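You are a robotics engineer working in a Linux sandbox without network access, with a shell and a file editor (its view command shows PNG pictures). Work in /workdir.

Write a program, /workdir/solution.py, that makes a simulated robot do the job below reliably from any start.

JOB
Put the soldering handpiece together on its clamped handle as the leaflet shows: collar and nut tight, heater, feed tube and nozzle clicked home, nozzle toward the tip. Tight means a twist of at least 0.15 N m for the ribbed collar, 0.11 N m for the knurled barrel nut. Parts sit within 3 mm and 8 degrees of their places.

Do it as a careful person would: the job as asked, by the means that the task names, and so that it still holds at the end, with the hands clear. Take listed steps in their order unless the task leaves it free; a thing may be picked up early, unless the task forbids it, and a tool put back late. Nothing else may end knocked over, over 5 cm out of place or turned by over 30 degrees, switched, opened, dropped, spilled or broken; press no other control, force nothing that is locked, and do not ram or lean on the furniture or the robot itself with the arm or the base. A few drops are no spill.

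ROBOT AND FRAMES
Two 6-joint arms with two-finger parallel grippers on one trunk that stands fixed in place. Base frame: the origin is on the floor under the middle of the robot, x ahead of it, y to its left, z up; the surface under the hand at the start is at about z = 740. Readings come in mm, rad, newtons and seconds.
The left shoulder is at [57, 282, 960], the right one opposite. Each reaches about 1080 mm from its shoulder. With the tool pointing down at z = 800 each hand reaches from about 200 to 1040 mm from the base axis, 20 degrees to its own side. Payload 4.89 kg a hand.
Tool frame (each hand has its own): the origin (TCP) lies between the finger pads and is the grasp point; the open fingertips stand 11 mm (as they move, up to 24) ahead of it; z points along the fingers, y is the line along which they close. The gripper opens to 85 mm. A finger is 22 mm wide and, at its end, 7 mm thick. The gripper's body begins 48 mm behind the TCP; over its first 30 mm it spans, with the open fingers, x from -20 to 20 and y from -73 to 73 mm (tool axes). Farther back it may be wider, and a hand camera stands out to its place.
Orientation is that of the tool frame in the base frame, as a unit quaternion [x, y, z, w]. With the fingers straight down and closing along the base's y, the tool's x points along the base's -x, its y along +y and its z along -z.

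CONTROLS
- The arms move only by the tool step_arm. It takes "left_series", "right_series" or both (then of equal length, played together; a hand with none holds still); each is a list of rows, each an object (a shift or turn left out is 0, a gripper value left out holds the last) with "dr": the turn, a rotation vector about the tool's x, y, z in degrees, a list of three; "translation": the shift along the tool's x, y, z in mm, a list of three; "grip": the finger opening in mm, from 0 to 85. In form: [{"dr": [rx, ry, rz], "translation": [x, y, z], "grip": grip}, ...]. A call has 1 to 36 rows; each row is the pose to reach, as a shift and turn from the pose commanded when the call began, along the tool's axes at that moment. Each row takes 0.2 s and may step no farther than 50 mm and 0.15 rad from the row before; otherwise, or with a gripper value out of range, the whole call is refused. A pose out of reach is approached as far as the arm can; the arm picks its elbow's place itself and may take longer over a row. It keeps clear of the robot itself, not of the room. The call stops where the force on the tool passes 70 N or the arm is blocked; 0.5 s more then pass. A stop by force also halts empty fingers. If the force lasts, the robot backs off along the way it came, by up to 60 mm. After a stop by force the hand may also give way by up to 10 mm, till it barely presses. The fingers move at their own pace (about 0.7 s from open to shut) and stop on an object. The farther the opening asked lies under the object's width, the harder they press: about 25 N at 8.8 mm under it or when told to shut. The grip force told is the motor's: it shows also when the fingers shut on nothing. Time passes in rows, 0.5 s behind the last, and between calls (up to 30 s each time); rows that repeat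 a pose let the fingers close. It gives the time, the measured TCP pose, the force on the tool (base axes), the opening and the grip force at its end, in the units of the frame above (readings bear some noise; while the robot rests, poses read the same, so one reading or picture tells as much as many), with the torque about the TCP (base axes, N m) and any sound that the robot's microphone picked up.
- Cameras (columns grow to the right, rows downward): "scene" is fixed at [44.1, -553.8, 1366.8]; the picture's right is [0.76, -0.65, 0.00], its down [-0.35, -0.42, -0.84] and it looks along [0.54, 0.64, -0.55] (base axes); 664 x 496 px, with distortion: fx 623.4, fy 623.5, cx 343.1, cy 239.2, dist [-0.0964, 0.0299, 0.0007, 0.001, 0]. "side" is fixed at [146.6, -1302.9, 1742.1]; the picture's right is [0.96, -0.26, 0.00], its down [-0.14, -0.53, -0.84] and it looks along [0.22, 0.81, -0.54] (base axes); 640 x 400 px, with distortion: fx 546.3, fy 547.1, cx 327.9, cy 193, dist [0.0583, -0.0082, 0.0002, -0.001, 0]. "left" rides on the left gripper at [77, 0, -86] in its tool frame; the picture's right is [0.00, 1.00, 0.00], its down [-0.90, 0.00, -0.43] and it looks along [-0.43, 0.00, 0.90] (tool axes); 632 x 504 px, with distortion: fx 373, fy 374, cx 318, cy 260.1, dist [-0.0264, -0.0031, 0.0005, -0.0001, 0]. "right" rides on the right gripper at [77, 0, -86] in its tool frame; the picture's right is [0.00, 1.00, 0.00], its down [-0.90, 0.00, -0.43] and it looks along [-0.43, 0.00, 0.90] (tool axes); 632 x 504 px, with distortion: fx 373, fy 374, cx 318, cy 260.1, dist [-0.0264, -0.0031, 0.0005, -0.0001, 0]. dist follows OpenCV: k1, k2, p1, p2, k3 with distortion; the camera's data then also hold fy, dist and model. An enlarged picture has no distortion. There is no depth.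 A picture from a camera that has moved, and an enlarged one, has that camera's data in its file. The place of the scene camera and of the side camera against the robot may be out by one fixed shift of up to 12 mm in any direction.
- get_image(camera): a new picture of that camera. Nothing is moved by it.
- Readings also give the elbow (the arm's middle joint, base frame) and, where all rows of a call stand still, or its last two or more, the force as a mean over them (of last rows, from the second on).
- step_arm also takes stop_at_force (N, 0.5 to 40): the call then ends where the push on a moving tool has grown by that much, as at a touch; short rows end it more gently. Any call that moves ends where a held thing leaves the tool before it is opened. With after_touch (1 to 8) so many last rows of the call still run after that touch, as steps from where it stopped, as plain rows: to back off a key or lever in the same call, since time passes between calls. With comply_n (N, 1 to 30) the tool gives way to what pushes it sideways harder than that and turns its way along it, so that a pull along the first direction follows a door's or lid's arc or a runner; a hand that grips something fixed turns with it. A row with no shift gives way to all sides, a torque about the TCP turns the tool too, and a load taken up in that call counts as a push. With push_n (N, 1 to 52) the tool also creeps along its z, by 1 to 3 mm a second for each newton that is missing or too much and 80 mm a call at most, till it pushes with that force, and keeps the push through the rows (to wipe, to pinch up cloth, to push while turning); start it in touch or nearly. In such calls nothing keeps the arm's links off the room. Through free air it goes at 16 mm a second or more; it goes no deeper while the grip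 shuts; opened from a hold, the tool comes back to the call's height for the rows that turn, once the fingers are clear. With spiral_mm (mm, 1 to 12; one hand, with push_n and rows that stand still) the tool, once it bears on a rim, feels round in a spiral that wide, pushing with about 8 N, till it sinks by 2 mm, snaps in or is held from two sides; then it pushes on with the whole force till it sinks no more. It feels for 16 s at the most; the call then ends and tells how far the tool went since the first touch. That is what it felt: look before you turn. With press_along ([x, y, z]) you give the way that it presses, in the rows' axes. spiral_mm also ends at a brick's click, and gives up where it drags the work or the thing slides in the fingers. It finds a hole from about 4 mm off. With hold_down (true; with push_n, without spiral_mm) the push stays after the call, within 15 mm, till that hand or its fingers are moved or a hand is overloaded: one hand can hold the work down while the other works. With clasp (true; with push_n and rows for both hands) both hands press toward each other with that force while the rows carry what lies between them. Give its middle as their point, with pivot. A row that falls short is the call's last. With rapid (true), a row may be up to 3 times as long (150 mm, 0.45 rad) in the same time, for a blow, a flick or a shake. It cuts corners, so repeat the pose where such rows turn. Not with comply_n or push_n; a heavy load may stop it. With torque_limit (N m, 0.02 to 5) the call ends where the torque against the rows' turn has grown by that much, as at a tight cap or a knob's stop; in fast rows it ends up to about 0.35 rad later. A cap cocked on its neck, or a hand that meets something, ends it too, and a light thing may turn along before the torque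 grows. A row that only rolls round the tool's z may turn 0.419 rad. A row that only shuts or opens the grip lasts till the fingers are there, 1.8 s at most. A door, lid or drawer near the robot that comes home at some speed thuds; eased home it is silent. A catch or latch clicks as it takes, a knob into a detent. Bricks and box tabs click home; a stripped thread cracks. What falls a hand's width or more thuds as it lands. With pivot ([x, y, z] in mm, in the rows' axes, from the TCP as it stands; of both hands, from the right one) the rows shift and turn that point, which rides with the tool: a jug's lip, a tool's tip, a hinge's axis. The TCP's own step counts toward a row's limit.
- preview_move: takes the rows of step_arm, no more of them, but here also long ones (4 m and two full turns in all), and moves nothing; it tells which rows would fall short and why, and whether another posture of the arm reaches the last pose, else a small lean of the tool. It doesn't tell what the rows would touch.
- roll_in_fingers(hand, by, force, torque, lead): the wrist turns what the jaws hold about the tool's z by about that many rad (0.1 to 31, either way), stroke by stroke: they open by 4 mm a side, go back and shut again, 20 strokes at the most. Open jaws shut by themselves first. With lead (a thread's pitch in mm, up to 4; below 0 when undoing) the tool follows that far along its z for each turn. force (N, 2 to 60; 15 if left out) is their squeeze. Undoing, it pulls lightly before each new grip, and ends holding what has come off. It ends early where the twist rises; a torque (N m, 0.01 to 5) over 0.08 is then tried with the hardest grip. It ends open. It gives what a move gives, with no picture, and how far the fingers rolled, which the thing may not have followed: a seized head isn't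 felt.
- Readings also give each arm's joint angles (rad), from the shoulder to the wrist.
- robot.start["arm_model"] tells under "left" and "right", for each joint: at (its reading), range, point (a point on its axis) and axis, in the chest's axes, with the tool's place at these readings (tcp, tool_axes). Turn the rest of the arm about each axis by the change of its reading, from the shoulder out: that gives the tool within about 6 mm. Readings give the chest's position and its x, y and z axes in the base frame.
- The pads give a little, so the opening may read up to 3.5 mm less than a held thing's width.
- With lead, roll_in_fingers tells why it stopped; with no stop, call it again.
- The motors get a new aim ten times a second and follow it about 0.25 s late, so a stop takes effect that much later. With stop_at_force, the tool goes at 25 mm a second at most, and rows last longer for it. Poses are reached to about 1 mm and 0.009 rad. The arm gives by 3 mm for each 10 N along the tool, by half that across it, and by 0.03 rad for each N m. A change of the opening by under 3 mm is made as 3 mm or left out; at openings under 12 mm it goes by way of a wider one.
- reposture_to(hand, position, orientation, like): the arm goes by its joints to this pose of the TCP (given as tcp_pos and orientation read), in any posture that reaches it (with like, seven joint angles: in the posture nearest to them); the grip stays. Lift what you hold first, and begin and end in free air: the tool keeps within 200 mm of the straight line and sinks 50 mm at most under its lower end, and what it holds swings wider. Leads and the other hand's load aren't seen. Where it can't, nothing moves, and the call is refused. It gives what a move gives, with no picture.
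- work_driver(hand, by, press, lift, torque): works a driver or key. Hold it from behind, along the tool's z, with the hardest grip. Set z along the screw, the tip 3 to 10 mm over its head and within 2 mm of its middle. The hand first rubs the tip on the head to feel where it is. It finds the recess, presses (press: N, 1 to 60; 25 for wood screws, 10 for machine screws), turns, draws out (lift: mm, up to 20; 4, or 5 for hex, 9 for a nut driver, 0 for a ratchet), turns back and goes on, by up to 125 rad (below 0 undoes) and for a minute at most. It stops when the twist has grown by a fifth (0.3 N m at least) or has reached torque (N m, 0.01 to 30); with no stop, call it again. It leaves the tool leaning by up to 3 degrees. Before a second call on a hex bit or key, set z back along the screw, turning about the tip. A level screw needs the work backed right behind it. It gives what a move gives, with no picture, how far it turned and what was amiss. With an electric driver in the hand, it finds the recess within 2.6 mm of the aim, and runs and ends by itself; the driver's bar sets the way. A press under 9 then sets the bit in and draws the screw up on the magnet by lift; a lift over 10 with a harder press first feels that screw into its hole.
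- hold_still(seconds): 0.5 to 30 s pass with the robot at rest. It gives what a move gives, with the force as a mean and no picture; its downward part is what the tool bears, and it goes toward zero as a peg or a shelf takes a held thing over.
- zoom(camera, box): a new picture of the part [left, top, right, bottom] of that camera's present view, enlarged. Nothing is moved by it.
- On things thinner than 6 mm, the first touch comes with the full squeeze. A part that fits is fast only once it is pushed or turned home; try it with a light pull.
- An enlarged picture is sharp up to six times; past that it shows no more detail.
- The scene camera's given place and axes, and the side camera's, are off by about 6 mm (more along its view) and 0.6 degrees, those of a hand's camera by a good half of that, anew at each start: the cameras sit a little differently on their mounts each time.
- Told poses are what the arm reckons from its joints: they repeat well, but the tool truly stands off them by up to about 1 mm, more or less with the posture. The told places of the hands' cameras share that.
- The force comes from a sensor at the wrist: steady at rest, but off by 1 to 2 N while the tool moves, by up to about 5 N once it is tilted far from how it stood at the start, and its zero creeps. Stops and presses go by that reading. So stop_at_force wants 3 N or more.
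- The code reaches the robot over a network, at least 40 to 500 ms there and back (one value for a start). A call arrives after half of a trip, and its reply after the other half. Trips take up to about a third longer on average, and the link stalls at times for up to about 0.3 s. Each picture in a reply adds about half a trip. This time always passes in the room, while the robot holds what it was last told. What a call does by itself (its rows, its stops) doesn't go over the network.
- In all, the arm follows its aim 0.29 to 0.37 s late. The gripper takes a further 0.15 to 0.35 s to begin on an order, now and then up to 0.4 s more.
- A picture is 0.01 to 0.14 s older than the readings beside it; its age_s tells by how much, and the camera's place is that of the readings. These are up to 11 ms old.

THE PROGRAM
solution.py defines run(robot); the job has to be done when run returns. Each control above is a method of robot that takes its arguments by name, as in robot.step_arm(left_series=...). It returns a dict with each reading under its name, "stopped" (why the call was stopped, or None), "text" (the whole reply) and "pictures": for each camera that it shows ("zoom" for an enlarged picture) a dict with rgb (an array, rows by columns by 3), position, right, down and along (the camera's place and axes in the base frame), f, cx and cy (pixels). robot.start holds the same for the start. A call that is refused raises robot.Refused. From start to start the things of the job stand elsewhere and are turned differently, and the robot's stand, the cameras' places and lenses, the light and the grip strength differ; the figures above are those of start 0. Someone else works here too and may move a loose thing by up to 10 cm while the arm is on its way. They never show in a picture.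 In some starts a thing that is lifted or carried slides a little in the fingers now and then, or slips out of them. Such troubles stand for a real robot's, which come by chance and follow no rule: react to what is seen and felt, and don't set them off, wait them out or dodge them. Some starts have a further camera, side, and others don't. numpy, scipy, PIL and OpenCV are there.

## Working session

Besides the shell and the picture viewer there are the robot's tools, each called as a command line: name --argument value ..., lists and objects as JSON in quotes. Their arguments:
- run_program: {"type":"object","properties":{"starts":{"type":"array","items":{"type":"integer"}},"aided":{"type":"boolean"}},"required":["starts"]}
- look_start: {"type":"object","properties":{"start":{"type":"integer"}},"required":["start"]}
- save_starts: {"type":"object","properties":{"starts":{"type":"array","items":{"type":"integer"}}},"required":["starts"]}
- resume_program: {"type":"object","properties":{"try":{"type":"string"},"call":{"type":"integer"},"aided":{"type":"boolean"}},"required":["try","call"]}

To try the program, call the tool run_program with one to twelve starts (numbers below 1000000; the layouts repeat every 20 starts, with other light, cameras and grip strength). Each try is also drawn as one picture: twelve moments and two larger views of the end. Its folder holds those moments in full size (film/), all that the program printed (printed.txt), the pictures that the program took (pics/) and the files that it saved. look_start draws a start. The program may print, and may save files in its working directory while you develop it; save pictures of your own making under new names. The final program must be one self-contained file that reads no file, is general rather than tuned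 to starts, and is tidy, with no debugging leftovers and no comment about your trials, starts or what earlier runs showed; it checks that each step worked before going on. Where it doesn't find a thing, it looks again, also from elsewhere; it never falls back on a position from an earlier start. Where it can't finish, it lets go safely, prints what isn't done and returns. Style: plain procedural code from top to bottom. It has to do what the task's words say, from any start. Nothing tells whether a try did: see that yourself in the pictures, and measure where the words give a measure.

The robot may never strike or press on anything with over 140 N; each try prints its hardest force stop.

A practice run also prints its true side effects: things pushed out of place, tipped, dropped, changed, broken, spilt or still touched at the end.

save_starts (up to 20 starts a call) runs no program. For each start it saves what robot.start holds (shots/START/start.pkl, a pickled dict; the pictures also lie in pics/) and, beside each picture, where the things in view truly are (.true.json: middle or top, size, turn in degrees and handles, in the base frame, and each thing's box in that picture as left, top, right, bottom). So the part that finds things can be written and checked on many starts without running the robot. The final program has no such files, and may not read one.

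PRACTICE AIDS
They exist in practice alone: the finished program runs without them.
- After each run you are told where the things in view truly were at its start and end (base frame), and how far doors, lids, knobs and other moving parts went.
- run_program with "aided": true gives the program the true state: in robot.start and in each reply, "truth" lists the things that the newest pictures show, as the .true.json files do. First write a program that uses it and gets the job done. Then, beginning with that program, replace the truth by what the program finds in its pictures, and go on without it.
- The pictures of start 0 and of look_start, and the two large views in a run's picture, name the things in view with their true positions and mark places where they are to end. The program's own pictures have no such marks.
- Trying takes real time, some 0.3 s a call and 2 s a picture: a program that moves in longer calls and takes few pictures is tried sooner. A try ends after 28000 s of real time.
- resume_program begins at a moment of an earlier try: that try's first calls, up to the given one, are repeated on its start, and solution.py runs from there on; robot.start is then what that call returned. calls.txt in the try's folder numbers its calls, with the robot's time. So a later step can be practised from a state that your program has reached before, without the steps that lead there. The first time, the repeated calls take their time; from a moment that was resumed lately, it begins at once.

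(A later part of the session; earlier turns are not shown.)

```bash
cd /workdir && cat src/30_vision.py src/40_motion.py
```

```text
# ---------------------------------------------------------------- pictures and edge fitting

def tones(rgb):
    """A picture smoothed, with its dark parts raised."""
    return cv2.GaussianBlur(cv2.LUT(rgb, np.sqrt(np.arange(6, 262, dtype=np.float32)) * 16), (0, 0), 0.9)


def prepare(raw):
    """A reply's picture as a pinhole view with its told camera frame."""
    rgb = np.ascontiguousarray(raw['rgb'], dtype=np.uint8)
    f, centre = float(raw['f']), np.array([raw['cx'], raw['cy']], float)
    if raw.get('dist') is not None:
        K = np.array([[f, 0, centre[0]], [0, raw.get('fy', f), centre[1]], [0, 0, 1]])
        square = K.copy()
        square[1, 1] = f
        rgb = cv2.undistort(rgb, K, np.array(raw['dist'], float), None, square)
    axes = Rotation.from_matrix(np.array([raw['right'], raw['down'], raw['along']], float).T).as_matrix()
    return {'rgb': rgb, 'tone': tones(rgb), 'f': f, 'centre': centre, 'told': frame(raw['position'], axes)}


def excerpt(view, point, radius):
    """The part of a view that lies round a point."""
    q = apply(inv(view['eye']), point)
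    left, top, right, bottom = np.maximum(0, [pixels(view, q) + s * radius * view['f'] / q[2] for s in (-1, 1)]).astype(int).ravel()
    rgb = view['rgb'][top:bottom, left:right]
    return dict({key: view[key] for key in ('f', 'eye', 'tool', 'fingers')},
                rgb=rgb, tone=tones(rgb), centre=view['centre'] - (left, top))


def pixels(view, points):
    """Pixel places of points given in the camera's frame."""
    return view['centre'] + view['f'] * points[..., :2] / np.maximum(points[..., 2:], 1.0)


def edge_pixels(view, edges, T):
    a = pixels(view, apply(T, edges[:, :3]))
    t = pixels(view, apply(T, edges[:, :3] + 0.05 * edges[:, 3:])) - a
    t /= np.linalg.norm(t, axis=1, keepdims=True) + 1e-9
    return a, np.stack([-t[:, 1], t[:, 0]], 1)


def in_picture(view, uv, border=3):
    rows, cols = view['rgb'].shape[:2]
    return np.all((uv > border) & (uv < (cols - 1 - border, rows - 1 - border)), axis=-1)


def sample(image, uv):
    uv = np.asarray(uv, np.float32)
    return cv2.remap(image, uv[..., 0], uv[..., 1], cv2.INTER_LINEAR, borderMode=cv2.BORDER_REPLICATE)


def edge_field(view, shrink=1):
    """Two maps that give, per pixel, how clear an edge is and which way it runs."""
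    if ('field', shrink) not in view:
        tone = view['tone']
        if shrink > 1:
            rows, cols = (n // shrink * shrink for n in tone.shape[:2])
            tone = cv2.resize(tone[:rows, :cols], (cols // shrink, rows // shrink), interpolation=cv2.INTER_AREA)
        gx, gy = (cv2.Sobel(tone, cv2.CV_32F, *d, scale=0.125) for d in ((1, 0), (0, 1)))
        xx, yy, xy = (gx * gx).sum(2), (gy * gy).sum(2), (gx * gy).sum(2)
        total = xx + yy + max(2.0, 6 * float(np.percentile(xx + yy, 40))) * shrink
        view['field', shrink] = np.dstack([(xx - yy) / total, 2 * xy / total])
    return view['field', shrink]


def doubled(normals):
    return np.stack([normals[:, 0] ** 2 - normals[:, 1] ** 2, 2 * normals[:, 0] * normals[:, 1]], 1)


def agreement(view, body, T, hiders=()):
    """How well the picture bears out a body's edges: about 0 for chance, 1 at best."""
    edges = contour(body, T, outline(body, T, hiders))
    uv, normals = edge_pixels(view, edges, T)
    seen = in_picture(view, uv)
    if seen.sum() < 12:
        return 0.0
    return float((sample(edge_field(view), uv[None, seen])[0] * doubled(normals[seen])).sum() / max(seen.sum(), 40))


def slider(view, body, T, reach, hiders=()):
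    """A function that gives a body's agreement with the picture for a table of shifts of up to reach mm."""
    edges = contour(body, T, outline(body, T, hiders))
    uv, normals = edge_pixels(view, edges, T)
    seen = in_picture(view, uv, 0)
    if seen.sum() < 12:
        return lambda shifts: np.zeros(shifts.shape[:2])
    centre = apply(T, edges[seen, :3]).mean(0)
    n = int(reach * view['f'] / centre[2] / 2) + 2
    cells = np.round((uv[seen] + 0.5) / 2 - 0.5).astype(int)
    lo, hi = cells.min(0), cells.max(0)
    stencil = np.zeros((hi[1] - lo[1] + 1, hi[0] - lo[0] + 1, 2), np.float32)
    np.add.at(stencil, (cells[:, 1] - lo[1], cells[:, 0] - lo[0]), doubled(normals[seen]) / max(seen.sum(), 40))
    window = cv2.warpAffine(edge_field(view, 2), np.float32([[1, 0, n - lo[0]], [0, 1, n - lo[1]]]),
                            (int(hi[0] - lo[0] + 1 + 2 * n), int(hi[1] - lo[1] + 1 + 2 * n)), flags=cv2.INTER_NEAREST)
    scores = cv2.matchTemplate(window, stencil, cv2.TM_CCORR)
    return lambda shifts: sample(scores, (pixels(view, centre + shifts) - pixels(view, centre)) / 2 + n)


def slide(view, body, T, reach, hiders=()):
    """Slides a body's outline over the picture, the less the better; gives the best score and frame."""
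    ticks = np.arange(-reach, reach + 0.1, 0.125 if reach < 8 else 0.25)
    shifts = np.dstack(np.meshgrid(ticks, ticks, 0))
    scores = slider(view, body, T, reach, hiders)(shifts) - 0.08 * (shifts ** 2).sum(2) / reach ** 2
    return float(scores.max()), frame(shifts.reshape(-1, 3)[scores.argmax()]) @ T


@functools.lru_cache(2000)
def rough_outline(name, way):
    """A thing's edges as seen from far along a way in its own frame."""
    eye = np.array(way) * 450 / np.linalg.norm(way) + middle(name)
    if name == 'handle':
        return outline(HANDLE + CLAMP, frame(-eye), gap=1.8)
    return contour(BODIES[name], frame(-eye), outline(BODIES[name], frame(-eye), gap=1.5))


def sweep(view, name, T, spots, shrink):
    """The agreement of a thing's edges with the picture for each of many nearby shifts of its frame T."""
    into, centre = inv(view['eye']), spots.mean(0)
    at = into @ frame(centre) @ T
    way = inv(at)[:3, 3] - middle(name)
    edges = rough_outline(name, tuple(np.round(8 * way / np.linalg.norm(way))))
    q, steps = np.float32(apply(at, edges[:, :3])).T, np.float32((spots - centre) @ into[:3, :3].T).T
    scale, origin = np.float32(view['f'] / shrink) / (q[2] + steps[2, :, None]), np.float32((view['centre'] + 0.5) / shrink - 0.5)
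    field = cv2.remap(edge_field(view, shrink), (q[0] + steps[0, :, None]) * scale + origin[0],
                      (q[1] + steps[1, :, None]) * scale + origin[1], cv2.INTER_LINEAR)
    return field.reshape(len(spots), -1) @ np.float32(doubled(edge_pixels(view, edges, at)[1])).ravel() / len(edges)


def match_edges(view, edges, T, reach):
    """For each model point the nearest clear edge along its normal, with a weight."""
    uv, normals = edge_pixels(view, edges, T)
    seen = in_picture(view, uv, reach + 2)
    edges, uv, normals = edges[seen], uv[seen], normals[seen]
    if not len(edges):
        return edges, uv, normals, np.zeros(0)
    offsets = np.arange(-reach - 1, reach + 1.01, 0.5)
    line = uv[:, None] + offsets[None, :, None] * normals[:, None]
    along = normals[:, None, ::-1] * (1.5, -1.5)
    tone = sum(sample(view['tone'], line + k * along) for k in (-1, 0, 1)) / 3
    slope = np.linalg.norm(tone[:, 2:] - tone[:, :-2], axis=2)
    mid = slope[:, 1:-1]
    peak = (mid >= slope[:, :-2]) & (mid > slope[:, 2:])
    merit = peak * mid / (mid + 4.0) * np.exp(-0.5 * (offsets[2:-2] / (0.7 * reach)) ** 2)
    k, i = merit.argmax(1), np.arange(len(edges))
    before, top, after = slope[i, k], slope[i, k + 1], slope[i, k + 2]
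    found = offsets[2:-2][k] + 0.25 * (before - after) / np.minimum(before - 2 * top + after, -1e-6)
    good = merit[i, k] > 0
    return edges[good], (uv + found[:, None] * normals)[good], normals[good], (top ** 2 / (top ** 2 + 9.0))[good]


def fit(sights, x, spread, prior=None, reaches=(6, 4, 2.5, 2)):
    """Fits the numbers x so that bodies' edges fall on the pictures' edges.

    A sight is (view, body, x -> the body's frame in the camera's, hiders); spread
    tells how far each number is expected to lie from its prior, by default where it begins."""
    x = np.array(x, float)
    first, spread = np.array(x if prior is None else prior), np.array(spread, float)
    for reach in reaches:
        models = [outline(body, place(x), hiders) for _, body, place, hiders in sights]
        for _ in range(2):
            H, g = np.diag(1 / spread ** 2), (x - first) / spread ** 2
            for (view, _, place, _), model in zip(sights, models):
                T = place(x)
                edges, target, normals, weight = match_edges(view, model, T, reach)
                if len(edges) < 4:
                    continue
                uv = pixels(view, apply(T, edges[:, :3]))
                miss = ((uv - target) * normals).sum(1)
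                J = np.stack([((pixels(view, apply(place(x + d), edges[:, :3])) - uv) * normals).sum(1) / 1e-3
                              for d in np.eye(len(x)) * 1e-3], 1)
                weight = weight / (1 + (miss / (0.35 * reach)) ** 2) / 4.0
                H += J.T @ (J * weight[:, None])
                g += J.T @ (miss * weight)
            x -= np.linalg.solve(H, g)
    return x


def likeliest(sights, guesses, reach):
    """Of several guesses at x, the one whose outlines can be slid onto the clearest edges."""
    return max(guesses, key=lambda x: sum(slide(view, body, place(np.array(x, float)), reach, hiders)[0]
                                          for view, body, place, hiders in sights))


def locate(sights, x, spread, reach):
    """Slides each sight's body into place, then fits x to them all; gives x and each sight's agreement."""
    x, spread, marks = np.array(x, float), np.array(spread, float), []
    for view, body, place, hiders in sights:
        T = place(x)
        edges = outline(body, T, hiders)
        edges = edges[in_picture(view, pixels(view, apply(T, edges[:, :3])))]
        score, found = slide(view, body, T, reach, hiders)
        if len(edges) and score > 0.3:
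            middle = edges[:, :3].mean(0)
            marks.append((place, middle, apply(found, middle)))

    def misses(y):
        seen = [(apply(place(y), middle), found) for place, middle, found in marks]
        return np.concatenate([(y - x) / spread] + [(p[:2] - q[:2] * p[2] / q[2]) / 0.3 for p, q in seen])

    y = fit(sights, least_squares(misses, x, loss='soft_l1', f_scale=3).x, spread, prior=x)
    return y, [agreement(view, body, place(y), hiders) for view, body, place, hiders in sights]


# ---------------------------------------------------------------- moving and looking

HANDS = ('left', 'right')
job = {}


class Trouble(Exception):
    """A step that did not work out."""


def other(hand):
    return 'left' if hand == 'right' else 'right'


def act(control, **arguments):
    try:
        reply = getattr(job['robot'], control)(**arguments)
    except job['robot'].Refused as refusal:
        raise Trouble(f'the robot refused a call: {refusal}')
    if 'left_tcp_pos' in reply:
        job['read'] = reply
    trace(control, arguments, reply)  #D
    return reply


def tool(hand):
    return frame(job['read'][hand + '_tcp_pos'], Rotation.from_quat(job['read'][hand + '_orientation']).as_matrix())


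def opening(hand):
    return job['read'][hand + '_gripper_width']


def stance(p, yaw, pitch=0.0):
    """A tool frame; its camera looks along yaw, and pitch lifts the fingers that way."""
    return frame(p) @ turn('z', yaw) @ turn('y', -pitch) @ DOWN


def take_stock(robot):
    """Notes each arm's measures and each hand camera's lens and mount."""
    job.update(robot=robot, read=robot.start, aim={}, arm={}, lens={}, mount={}, trim={}, table=740.0,
               things={}, loose=list(PARTS), clicked=set(), bumps=[], held=None)
    chest = frame(robot.start['chest position'], np.array(robot.start['chest axes']).T)
    for hand in HANDS:
        model, picture = robot.start['arm_model'][hand], robot.start['pictures'][hand]
        point, across = apply(chest, model['point']), chest[:3, :3] @ model['axis'][1]
        flat = point - np.outer((point - point[0]) @ across, across)
        job['arm'][hand] = {'base': point[0], 'offset': (point[5] - point[0]) @ across,
                            'upper': np.linalg.norm(flat[3] - flat[1]), 'fore': np.linalg.norm(flat[4] - flat[3]),
                            'wrist': abs(np.subtract(model['point'][6], model['point'][5]) @ model['axis'][5]),
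                            'hand': np.linalg.norm(np.subtract(model['tcp'], model['point'][5]))}
        job['aim'][hand] = tool(hand)
        job['mount'][hand] = inv(tool(hand)) @ prepare(picture)['told']
        job['trim'][hand] = np.eye(4)
        job['lens'][hand] = {'f': picture['f'], 'centre': np.array([picture['cx'], picture['cy']]),
                             'size': np.array(picture['rgb'].shape[1::-1])}


def arm_heading(hand, T):
    """The direction of the upright plane in which the arm lies when its tool is at T."""
    arm = job['arm'][hand]
    wrist = (apply(T, (0, 0, -arm['hand'])) - arm['base'])[:2]
    return heading(wrist) - math.degrees(math.asin(np.clip(arm['offset'] / np.linalg.norm(wrist), -1, 1)))


def between(hand, A, B, pace):
    """Poses from A to B, turning the way that keeps the last joint within its range."""
    ends = []
    for T in (A, B):
        yaw, pitch, roll = Rotation.from_matrix((T @ DOWN)[:3, :3]).as_euler('ZYX', degrees=True)
        ahead = arm_heading(hand, T)
        ends.append(np.array([*T[:3, 3], ahead + wrap(yaw - ahead), pitch, roll]))
    way = ends[1] - ends[0]
    n = max(1, math.ceil(np.linalg.norm(way[:3]) / pace), math.ceil(np.linalg.norm(way[3:]) / 6.5))
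    return [frame(e[:3], Rotation.from_euler('ZYX', e[3:], degrees=True).as_matrix()) @ DOWN
            for e in np.linspace(ends[0], ends[1], n + 1)[1:]]


def resume_aim(hand):
    """Takes up the arm's own pose as the one commanded, after a call that ended elsewhere."""
    now, aim = tool(hand), job['aim'][hand]
    job['aim'][hand] = frame(now[:3, 3], aim[:3, :3]) if np.linalg.norm(rotvec(inv(aim) @ now)) < 0.8 else now


def play(hand, poses, grip=None, **options):
    """Sends poses as rows; gives the last reply."""
    for k in range(0, len(poses), 36):
        steps = [inv(job['aim'][hand]) @ T for T in poses[k:k + 36]]
        rows = [{'translation': D[:3, 3].tolist(), 'dr': rotvec(D).tolist()} for D in steps]
        if grip is not None:
            rows[0]['grip'] = float(np.clip(grip, 0, 85))
        reply = act('step_arm', **{hand + '_series': rows}, **options)
        job['aim'][hand] = poses[k:k + 36][-1]
        if reply['stopped']:
            resume_aim(hand)
        mind_held(reply)
        if reply['stopped']:
            break
    return reply


def mind_held(reply):
    """Notes a held part's click, and its loss."""
    if job['held']:
        name, hand, _ = job['held']
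        if opening(hand) < PARTS[name]['hold'][2] - 3.6:
            job['held'] = None
            raise Trouble(f'the {name} slipped out of the fingers')
        if 'snap' in reply['text']:
            job['clicked'].add(name)


def move(hand, *targets, grip=None, pace=35.0):
    """Moves through free air by way of the targets and makes sure that the tool arrives."""
    for _ in range(3):
        poses = [job['aim'][hand]]
        for T in targets:
            poses += between(hand, poses[-1], T, pace)
        reply = play(hand, poses[1:], grip)
        if reply['stopped']:
            raise Trouble(f'the {hand} arm was stopped: {reply["stopped"]}')
        miss = inv(targets[-1]) @ tool(hand)
        if np.linalg.norm(miss[:3, 3]) < 1.8 and np.linalg.norm(rotvec(miss)) < 1.0:
            return
        resume_aim(hand)
        targets = targets[-1:]
    raise Trouble(f'the {hand} arm does not reach its aim')


def at_height(T, z):
    return shift(z=z - T[2, 3]) @ T


def travel(hand, T, grip=None, below=0.0):
    """Goes to T over the top of everything; below is how far a held part hangs under the fingers."""
    now = job['aim'][hand]
    z = job['table'] + 275 + below
    move(hand, at_height(now, max(z, now[2, 3])), at_height(T, max(z, T[2, 3])), T, grip=grip)


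def feel(hand, way, force, pace=2.0):
    """Shifts the tool by way till it meets that force; tells whether it did."""
    start, way = job['aim'][hand], np.array(way, float)
    if not play(hand, between(hand, start, frame(way) @ start, pace), stop_at_force=force)['stopped']:
        return False
    job['aim'][hand] = frame(way * ((tool(hand) - start)[:3, 3] @ way) / (way @ way)) @ start
    return True


def set_fingers(hand, width):
    play(hand, [job['aim'][hand]], grip=width)
    return opening(hand)


def park(hand):
    side = 1 if hand == 'left' else -1
    T = stance((400, 330 * side, job['table'] + 350), 0)
    if np.linalg.norm(job['aim'][hand][:3, 3] - T[:3, 3]) > 10:
        travel(hand, T)


def camera(hand, T=None):
    return (tool(hand) if T is None else T) @ job['mount'][hand] @ job['trim'][hand]


def mounted(view, hand):
    """Adds to a hand camera's view where the camera and the fingers stand."""
    view.update(hand=hand, eye=view['told'] @ job['trim'][hand], tool=view['told'] @ inv(job['mount'][hand]),
                fingers=shroud(opening(hand)))
    keep(view)  #D
    return view


def look(hand, point=None, size=0.0):
    """A hand camera's view, or its part that is size mm high round a point."""
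    if point is None:
        return mounted(prepare(act('get_image', camera=hand)['pictures'][hand]), hand)
    lens, q = job['lens'][hand], apply(inv(camera(hand)), point)
    half = lens['size'] / 2 * np.clip(size * lens['f'] / max(q[2], 1) / lens['size'][1], 1 / 7, 1)
    middle = np.clip(pixels(lens, q), half, lens['size'] - half)
    box = [*(middle - half).tolist(), *(middle + half).tolist()]
    return mounted(prepare(act('zoom', camera=hand, box=box)['pictures']['zoom']), hand)


def panorama(hand, n=3):
    """A hand camera's whole view, sharpened piece by piece with enlarged pictures."""
    whole, size = act('get_image', camera=hand)['pictures'][hand], job['lens'][hand]['size']
    canvas = cv2.resize(prepare(whole)['rgb'], None, fx=n, fy=n)
    f, cx, cy = n * whole['f'], n * whole['cx'] + (n - 1) / 2, n * whole['cy'] + (n - 1) / 2
    for corner in itertools.product(np.linspace(0, 1 - 1.04 / n, n), repeat=2):
        box = [*(size * corner).tolist(), *(size * np.add(corner, 1.04 / n) - 0.01).tolist()]
        piece = act('zoom', camera=hand, box=box)['pictures']['zoom']
        k = f / piece['f']
        laid = cv2.warpAffine(cv2.cvtColor(np.uint8(piece['rgb']), cv2.COLOR_RGB2RGBA),
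                              np.array([[k, 0, cx - k * piece['cx']], [0, k, cy - k * piece['cy']]]), canvas.shape[1::-1])
        inside = laid[..., 3] == 255
        new = laid[inside][:, :3]
        gain = np.median((canvas[inside][::7] + 1.0) / (new[::7] + 1.0), axis=0)
        canvas[inside] = np.minimum(new * gain + 0.5, 255)
    view = mounted(prepare(dict(whole, rgb=canvas, f=f, cx=cx, cy=cy, dist=None)), hand)
    edge_field(view, n)
    del view['tone']
    return view
```

```bash
cd /workdir && cat src/50_planning.py src/60_finding.py
```

```text
# ---------------------------------------------------------------- room to move, and grasps

MAP_CORNER, MAP_SIZE = np.array([200, -600]), np.array([900, 1200])
# Room kept round the gripper, extra opening of the fingers, and what it costs to make do with that.
CLEARANCES = ((10, 14, 0.0), (5, 11, 0.4), (3, 8, 1.2), (2, 5, 3.0))
LINK_ROOM = 62


def cells(points):
    return tuple(np.clip(np.round(points[:, :2] - MAP_CORNER).astype(int), 0, MAP_SIZE - 1).T)


@functools.cache
def skin(name):
    return surface(HANDLE + CLAMP if name == 'handle' else BODIES[name], 0.8)


def middle(name):
    return np.array([0, 0, skin(name)[:, 2].max() / 2])


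def relief(without=None):
    """Height maps of the bench, one cell to a mm, with everything grown sideways by each margin."""
    top = job['ground'].copy()
    points = np.vstack([apply(T, skin(name)) for name, T in job['things'].items() if name != without] + job['bumps'])
    np.maximum.at(top, cells(points), points[:, 2])
    return {m: cv2.dilate(top, np.ones((2 * m + 1,) * 2, np.uint8)) for m in [c[0] for c in CLEARANCES] + [LINK_ROOM]}


def clearance(maps, T, width):
    """The cost and the finger opening for letting the gripper straight down to T, or None."""
    def clear(margin, extra, every):
        points = apply(T, gripper_skin(max(13, round(width + extra)))[::every])
        return np.all(points[:, 2] > maps[margin][cells(points)] + 1.2)

    for margin, extra, cost in CLEARANCES if clear(*CLEARANCES[-1][:2], 11) else ():
        if clear(margin, extra, 11) and clear(margin, extra, 1):
            return cost, max(13, round(width + extra))
    return None


def links(hand, T):
    """Balls (x, y, z, radius) along the hand and arm with the tool at T, and what that posture costs; or None."""
    arm, z = job['arm'][hand], T[:3, 2]
    ahead = math.radians(arm_heading(hand, T))
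    out, across = np.array([math.cos(ahead), math.sin(ahead), 0]), np.array([-math.sin(ahead), math.cos(ahead), 0])
    if abs(z @ across) > 0.9:
        return None
    pivot = np.cross(z, across) / np.linalg.norm(np.cross(z, across))
    wrist = apply(T, (0, 0, -arm['hand']))
    knuckle = wrist - arm['wrist'] * pivot
    end = knuckle - arm['offset'] * across
    span = np.linalg.norm(end - arm['base'])
    roll = abs(math.degrees(math.atan2(pivot @ T[:3, 1], -pivot @ T[:3, 0])))
    if roll > 160 or not 170 < span < arm['upper'] + arm['fore'] - 30 or (end - arm['base']) @ out < 60:
        return None
    rise = (math.asin((end - arm['base'])[2] / span)
            + math.acos((arm['upper'] ** 2 + span ** 2 - arm['fore'] ** 2) / (2 * arm['upper'] * span)))
    elbow = arm['base'] + arm['upper'] * (math.cos(rise) * out + (0, 0, math.sin(rise)))
    points = np.vstack([apply(T, [(0, 0, 0), (0, 0, -50), (0, 0, -105), (77, 0, -95), (0, 0, -180)]),
                        wrist, knuckle, np.linspace(knuckle, end, 3)[1:], np.linspace(end, elbow, 6)[1:]])
    radii = [35, 70, 70, 35, 50] + [58] * (len(points) - 5)
    return np.column_stack([points, radii]), (roll / 130) ** 2 + max(0, span - 600) / 150


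def posture(maps, hand, T, beside=()):
    """What it costs the arm to hold its tool at T, clear of the bench and of the other hand's poses; or None."""
    found = links(hand, T)
    if found is None or links(hand, at_height(T, max(T[2, 3], job['table'] + 330))) is None:
        return None
    balls, cost = found
    arm = balls[4:]
    if np.any(arm[:, 2] - arm[:, 3] < maps[LINK_ROOM][cells(arm)] + 10) or arm[:, 1].max() > job['left_end'] - 95:
        return None
    if arm[:, 0].max() > job['things']['handle'][0, 3] + 260:
        return None
    for theirs, _ in filter(None, (links(other(hand), U) for U in beside)):
        if (np.linalg.norm(balls[:, None, :3] - theirs[:, :3], axis=2) - balls[:, 3:] - theirs[:, 3]).min() < 18:
            return None
    return cost


@functools.cache
def grasps(name, pitch):
    """Ways to lay the pads on a part with the tool pitched so against its axis: (cost, the tool's frame in the part's)."""
    low, high, width = PARTS[name]['hold']
    tip, found = fingertip(width), []
    axis = np.outer(np.arange(low, high, 0.25), (0, 0, 1))
    pitched = stance((0, 0, (low + high) / 2), 0, pitch)
    for aside, depth in itertools.product((0, -3, 3, -6, 6, -8, 8, -9.5, 9.5), [*np.arange(-1, 4, 0.5), *np.arange(4, 20, 1.5)]):
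        G = pitched @ shift(-aside, 0, depth - tip)
        q = apply(inv(G), axis)
        held = q[(np.abs(q[:, 0]) < 9.5) & (q[:, 2] < tip) & (q[:, 2] > tip - 30)]
        if len(held) >= 16:
            lowest = apply(G, [(-11, 0, tip), (11, 0, tip)])[:, 2].min()
            found.append(((max(0, min(12, high - low) - len(held) / 4) / 4) ** 2 + (held[:, 0].mean() / 10) ** 2
                          + ((tip - held[:, 2].mean() - 8) / 12) ** 2 + max(0, min(6, low + 3) - lowest) / 5, G))
    return sorted(found, key=lambda grasp: grasp[0])


def pinches(name, G):
    """Whether the shut gripper would touch the part anywhere but at the stretch that it is to hold."""
    p, slack = apply(inv(G), skin(name)[::5]), np.array([1.5, -0.4, 1.5])
    return any(np.all((p > s['span'][0] - slack) & (p < s['span'][1] + slack), axis=1).any()
               for s in gripper(PARTS[name]['hold'][2]))


def slant(T):
    return 180 - lean(T)


def in_shadow(hand, goal, T):
    """Whether the handpiece stands between a part beside it and the camera of the tool at T."""
    axis, eye = ((U - goal)[:2, 3] for U in (job['things']['handle'], camera(hand, T)))
    return 10 < np.linalg.norm(axis) < 40 and abs(wrap(heading(eye) - heading(axis))) < 13


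def plan(name, at, goals, maps):
    """The best way to carry a part from at to one of the goals, or None."""
    low, high, width = PARTS[name]['hold']
    level = heading(at[2]) if abs(at[2, 2]) < 0.98 else 0.0
    holds, best = [], None
    for spin, pitch in itertools.product(np.arange(0, 360, 15) + level, [*range(-160, 170, 10), -25, -15, 15, 25]):
        start, turned = (at, turn('z', spin)) if PARTS[name].get('keyed') else (at @ turn('z', spin), np.eye(4))
        rough = turned @ stance((0, 0, (low + high) / 2), 0, pitch) @ shift(z=-18)
        if abs((start @ rough)[2, 1]) < 0.12 and slant(start @ rough) < 56 and grasps(name, pitch):
            holds.append(((slant(start @ rough) / 35) ** 2 + (pitch / 70) ** 2, start, turned, rough, pitch))
    ends = {}
    for (cost, start, turned, rough, pitch), hand in itertools.product(sorted(holds, key=lambda h: h[0]), HANDS):
        taking = posture(maps, hand, start @ rough)
        if taking is None or best and cost + taking > best['cost']:
            continue
        key = (hand, rough.tobytes())
        if key not in ends:
            costs = [(posture(maps, hand, g @ rough), g) for g in goals if slant(g @ rough) < 76]
            ends[key] = sorted([(c + 1.5 * in_shadow(hand, g, g @ rough), g) for c, g in costs if c is not None],
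                               key=lambda c: c[0])[:6]
        for grip, G in grasps(name, pitch) if ends[key] else ():
            total, G = cost + taking + grip, turned @ G
            if best and total + ends[key][0][0] > best['cost'] - 0.25:
                break
            there = clearance(maps, start @ G, width)
            for setting, goal in ends[key] if there else ():
                here = clearance(maps, goal @ G, width)
                if here and not pinches(name, G):
                    way = dict(cost=total + setting + there[0] + here[0] / 8, hand=hand, start=start, grasp=G,
                               goal=goal, open_to_take=there[1], open_to_leave=here[1])
                    best = min(best or way, way, key=lambda w: w['cost'])
                    break
    return best


def seat(name):
    return job['things']['handle'] @ PARTS[name]['seat']


def over_seat(name, T):
    """How far a part at T stands over where it comes to rest before any screwing."""
    return T[2, 3] - seat(name)[2, 3] - PARTS[name].get('thread', 0)


def on_guide(name, T):
    return np.linalg.norm((T - seat(name))[:2, 3]) < 3 and over_seat(name, T) > -10


def plan_fitting(name, at, maps):
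    """A way to take a part to its seat, or to a little over it where it slides home by itself; or None."""
    spins = [0] if PARTS[name].get('keyed') else range(0, 360, 15)
    for lift in (0,) if PARTS[name].get('keyed') or PARTS[name].get('clicks') else (0, 8, 16):
        goal = shift(z=PARTS[name].get('thread', 0) + lift) @ seat(name)
        way = plan(name, at, [goal @ turn('z', spin) for spin in spins], maps)
        if way:
            return way
    return None


def lying(name, tilt, spin=0):
    """A part's frame when it rests with that tilt on a top at height 0, its middle over the origin."""
    T = turn('y', tilt) @ turn('z', spin) @ frame(-middle(name))
    return shift(z=-apply(T, skin(name))[:, 2].min()) @ T


def on_free_patch(name, T, maps):
    """A part's frame, turned as T, on a free patch of the mat in front of the handle."""
    room = cv2.distanceTransform((maps[2] < job['table'] + 1).astype(np.uint8), cv2.DIST_L2, 5)
    x, y = job['things']['handle'][:2, 3] - (150, 0) - MAP_CORNER
    away = np.hypot(np.arange(MAP_SIZE[0])[:, None] - x, np.arange(MAP_SIZE[1]) - y)
    spot = np.unravel_index((np.minimum(room, 75) - 0.12 * away).argmax(), MAP_SIZE) + MAP_CORNER
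    T = frame(R=T[:3, :3]) @ frame(-middle(name))
    return shift(*spot, job['table'] - apply(T, skin(name))[:, 2].min()) @ T


def plan_staging(name, at, maps):
    """A way to set a part down on the mat so that it can be fitted from there, or None."""
    tilt = next((tilt for tilt, _ in PARTS[name]['rests'] if tilt % 180), 0)
    pose = at if PARTS[name].get('keyed') or at[2, 2] > 0.9 else lying(name, tilt)
    pose = on_free_patch(name, pose, maps)
    pivot = frame(apply(pose, middle(name)))
    goals = [pivot @ turn('z', yaw) @ inv(pivot) @ pose for yaw in range(0, 360, 45)]
    onward = [(plan_fitting(name, goal, maps), goal) for goal in goals]
    onward = sorted([(way['cost'], k, goal) for k, (way, goal) in enumerate(onward) if way])
    flips = [np.eye(4)] if PARTS[name].get('keyed') else [np.eye(4), turn('z', 180)]
    for n in (2, 4, 8):
        way = plan(name, at, [goal @ flip for _, _, goal in onward[:n] for flip in flips], maps)
        if way:
            return way
    return None


# ---------------------------------------------------------------- finding things

def facing(hand, point):
    return heading(point - job['arm'][hand]['base'])


def viewpoint(hand, point, azimuth, elevation, distance, off_centre=0.0):
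    """The tool's pose from which its camera sees a point from that way and distance."""
    T = stance((0, 0, 0), azimuth, 64.6 - elevation - off_centre)
    sight = apply(turn('z', azimuth) @ turn('y', elevation), (distance, 0, 0))
    return frame(point - sight - camera(hand, T)[:3, 3]) @ T


def in_view(view, without=()):
    """The fingers and the known things, as what may hide something in a view."""
    into = inv(view['eye'])
    return [(view['fingers'], into @ view['tool'])] + [
        (BODIES[name], into @ T) for name, T in job['things'].items()
        if name not in without and in_picture(view, pixels(view, apply(into @ T, skin(name)[::200])), -30).any()]


def colours(rgb):
    """Per pixel how green it is against red and against blue, and how bright, all as logarithms."""
    level = np.log(rgb.astype(np.float32) + 4)
    return np.dstack([level[..., 1] - level[..., 0], 1.5 * (level[..., 1] - level[..., 2]), level.mean(2)])


def lay_flat(view):
    """The view laid on the map at the table's height, which cells it shows, and the mat's colour in it."""
    into = inv(view['eye'])
    free = np.ones(view['rgb'].shape[:2], np.uint8)
    for solid in view['fingers']:
        corners = pixels(view, apply(into @ view['tool'], list(itertools.product(*solid['span'].T))))
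        cv2.fillConvexPoly(free, cv2.convexHull(corners.astype(np.int32)), 0)
    x, y = (np.float32(np.outer(np.arange(MAP_SIZE[k]), into[:3, k])) for k in (0, 1))
    q = x[:, None] + y + np.float32(apply(into, (*MAP_CORNER, job['table'])))
    uv = pixels({key: np.float32(view[key]) for key in ('f', 'centre')}, q)
    seen = in_picture(view, uv, view['f'] / 90) & (sample(cv2.erode(free, disc(view['f'] / 90)), uv) > 0) & (q[..., 2] > 0)
    soft = cv2.GaussianBlur(view['rgb'], (0, 0), 0.8)
    near = colours(soft[:len(soft) // 2:8, ::8]).reshape(-1, 3)
    return sample(soft, uv), seen, np.median(near[near[:, 0] >= np.median(near[:, 0])], axis=0)


def disc(radius):
    return cv2.getStructuringElement(cv2.MORPH_ELLIPSE, (2 * int(radius) + 1,) * 2)


def grown(mask, radius):
    """A mask grown by the radius, or shrunk where that is below 0."""
    if radius < 0:
        return ~grown(~mask, -radius)
    return cv2.distanceTransform(np.uint8(~mask), cv2.DIST_L2, 5) <= radius


def patches(mask, least):
    """The connected patches of a mask that have at least that many cells."""
    count, labels, stats, _ = cv2.connectedComponentsWithStats(np.uint8(mask))
    return [labels == k for k in range(1, count) if stats[k, cv2.CC_STAT_AREA] >= least]


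def lookouts(centre, ahead, aside, inward, pitch):
    """Puts both hands high over the bench, ahead of a place and to either side of it, turned inward by so much."""
    for hand, side in zip(HANDS, (1, -1)):
        p = (centre[0] + ahead, centre[1] + side * aside, job['table'] + 340)
        travel(hand, stance(p, -side * inward, pitch), grip=85)


def find_handle():
    """Seeks the blue clamp with the handle on it; gives the handle's frame roughly."""
    for centre in ((450, 30), (560, 0), (360, 0)):
        lookouts(centre, 0, 190, 0, 10)
        views, found = [look(hand) for hand in HANDS], []
        for view in views:
            flat, seen, mat = lay_flat(view)
            tint = colours(flat) - mat
            blue = seen & (tint[..., 1] < -0.5) & (tint[..., 0] > -0.3)
            for patch in patches(grown(blue, 3), 3000):
                x, y = np.argwhere(patch).mean(0) + MAP_CORNER
                spots = np.array([(x + dx, y + dy, job['table']) for dx in range(-28, 29, 2) for dy in range(-28, 29, 2)])
                for yaw in range(-90, 90, 5):
                    scores = sweep(view, 'handle', turn('z', yaw), spots, 1)
                    found.append((scores.max(), frame(spots[scores.argmax()]) @ turn('z', yaw), view))
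        score, H, view = max(found, key=lambda f: f[0], default=(0, None, None))
        if score > 0.35:
            sight = (view, HANDLE + CLAMP, lambda x: inv(view['eye']) @ resting(H, x), ())
            H = resting(H, fit([sight], np.zeros(3), (3, 3, 3), reaches=(3, 2)))
            print('handle', score, H[:3, 3], heading(H[:3, 0]))  #D
            return H
    raise Trouble('the clamped handle is not to be seen')


def calibrate(hand):
    """Looks at the handle from several sides to learn where it stands and how the camera truly sits."""
    H = job['things']['handle']
    neck, ahead = apply(H, (0, 0, NECK_TOP - 10)), facing(hand, H[:3, 3])
    steepest = next((p for p in range(-25, 15, 5) if links(hand, stance(neck + (0, 0, 50), ahead, p))), 15)
    poses = [stance(neck + (0, 0, 50), ahead + yaw, pitch) for yaw, pitch in ((-85, 0), (0, steepest), (85, 0), (0, 0))]
    travel(hand, poses[0], grip=85)
    shots = []
    for T in poses + [viewpoint(hand, neck, ahead, 25, 190)]:
        move(hand, T)
        shots.append((look(hand, neck, 65), HANDLE, shift(z=120), [(0, 0, 125)]))
        if T is poses[1]:
            shots.append((look(hand, H[:3, 3], 160), CLAMP, shift(z=10), [(0, -45, 10), (0, 45, 10)]))
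    marks, lugs = [], np.zeros(2)
    for view, body, centre, points in shots:
        at = inv(view['eye']) @ H @ centre
        sight = (view, body, lambda x: frame(x[:3]) @ at @ nudge([0, 0, 0, *x[3:]]) @ inv(centre),
                 in_view(view, ['handle'] if body is HANDLE else []))
        x = likeliest([sight], [(0, 0, depth, 0, 0, 0) for depth in range(-15, 16, 3)], 18)
        x, (score,) = locate([sight], x, (3, 3, 3, 0.3, 0.3, 0.3 if body is HANDLE else 3), 18)
        show_sights('cal', [sight], x); print('cal', round(score, 2), x)  #D
        T = sight[2](x)
        marks += [(view['told'], p, apply(T, p)) for p in points if score > 0.45]
        if body is HANDLE:
            lugs += [agreement(view, HANDLE[2:], T @ turn('z', yaw), [(HANDLE[:1], T)]) for yaw in (0, 180)]
    if len(marks) < 6:
        raise Trouble('the handle is not seen clearly')

    def placed(x):
        return H @ nudge([*x[6:9], 0, 0, x[9]])

    def misses(x):
        seen = [(apply(inv(told @ nudge(x[:6])) @ placed(x), p), q) for told, p, q in marks]
        return np.concatenate([x / (3, 3, 5, 0.4, 0.4, 0.4, 10, 10, 3, 3)]
                              + [[*(p[:2] - q[:2] * p[2] / q[2]) / 0.3, (p[2] - q[2]) / 2] for p, q in seen])

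    x = least_squares(misses, np.zeros(10), loss='soft_l1', f_scale=2).x
    print('calibrated', hand, x, placed(x)[:3, 3], heading(placed(x)[:3, 0]), np.abs(misses(x)[10:]).max(), lugs)  #D
    job['trim'][hand] = nudge(x[:6])
    return placed(x) @ turn('z', 180 * lugs.argmax())
```

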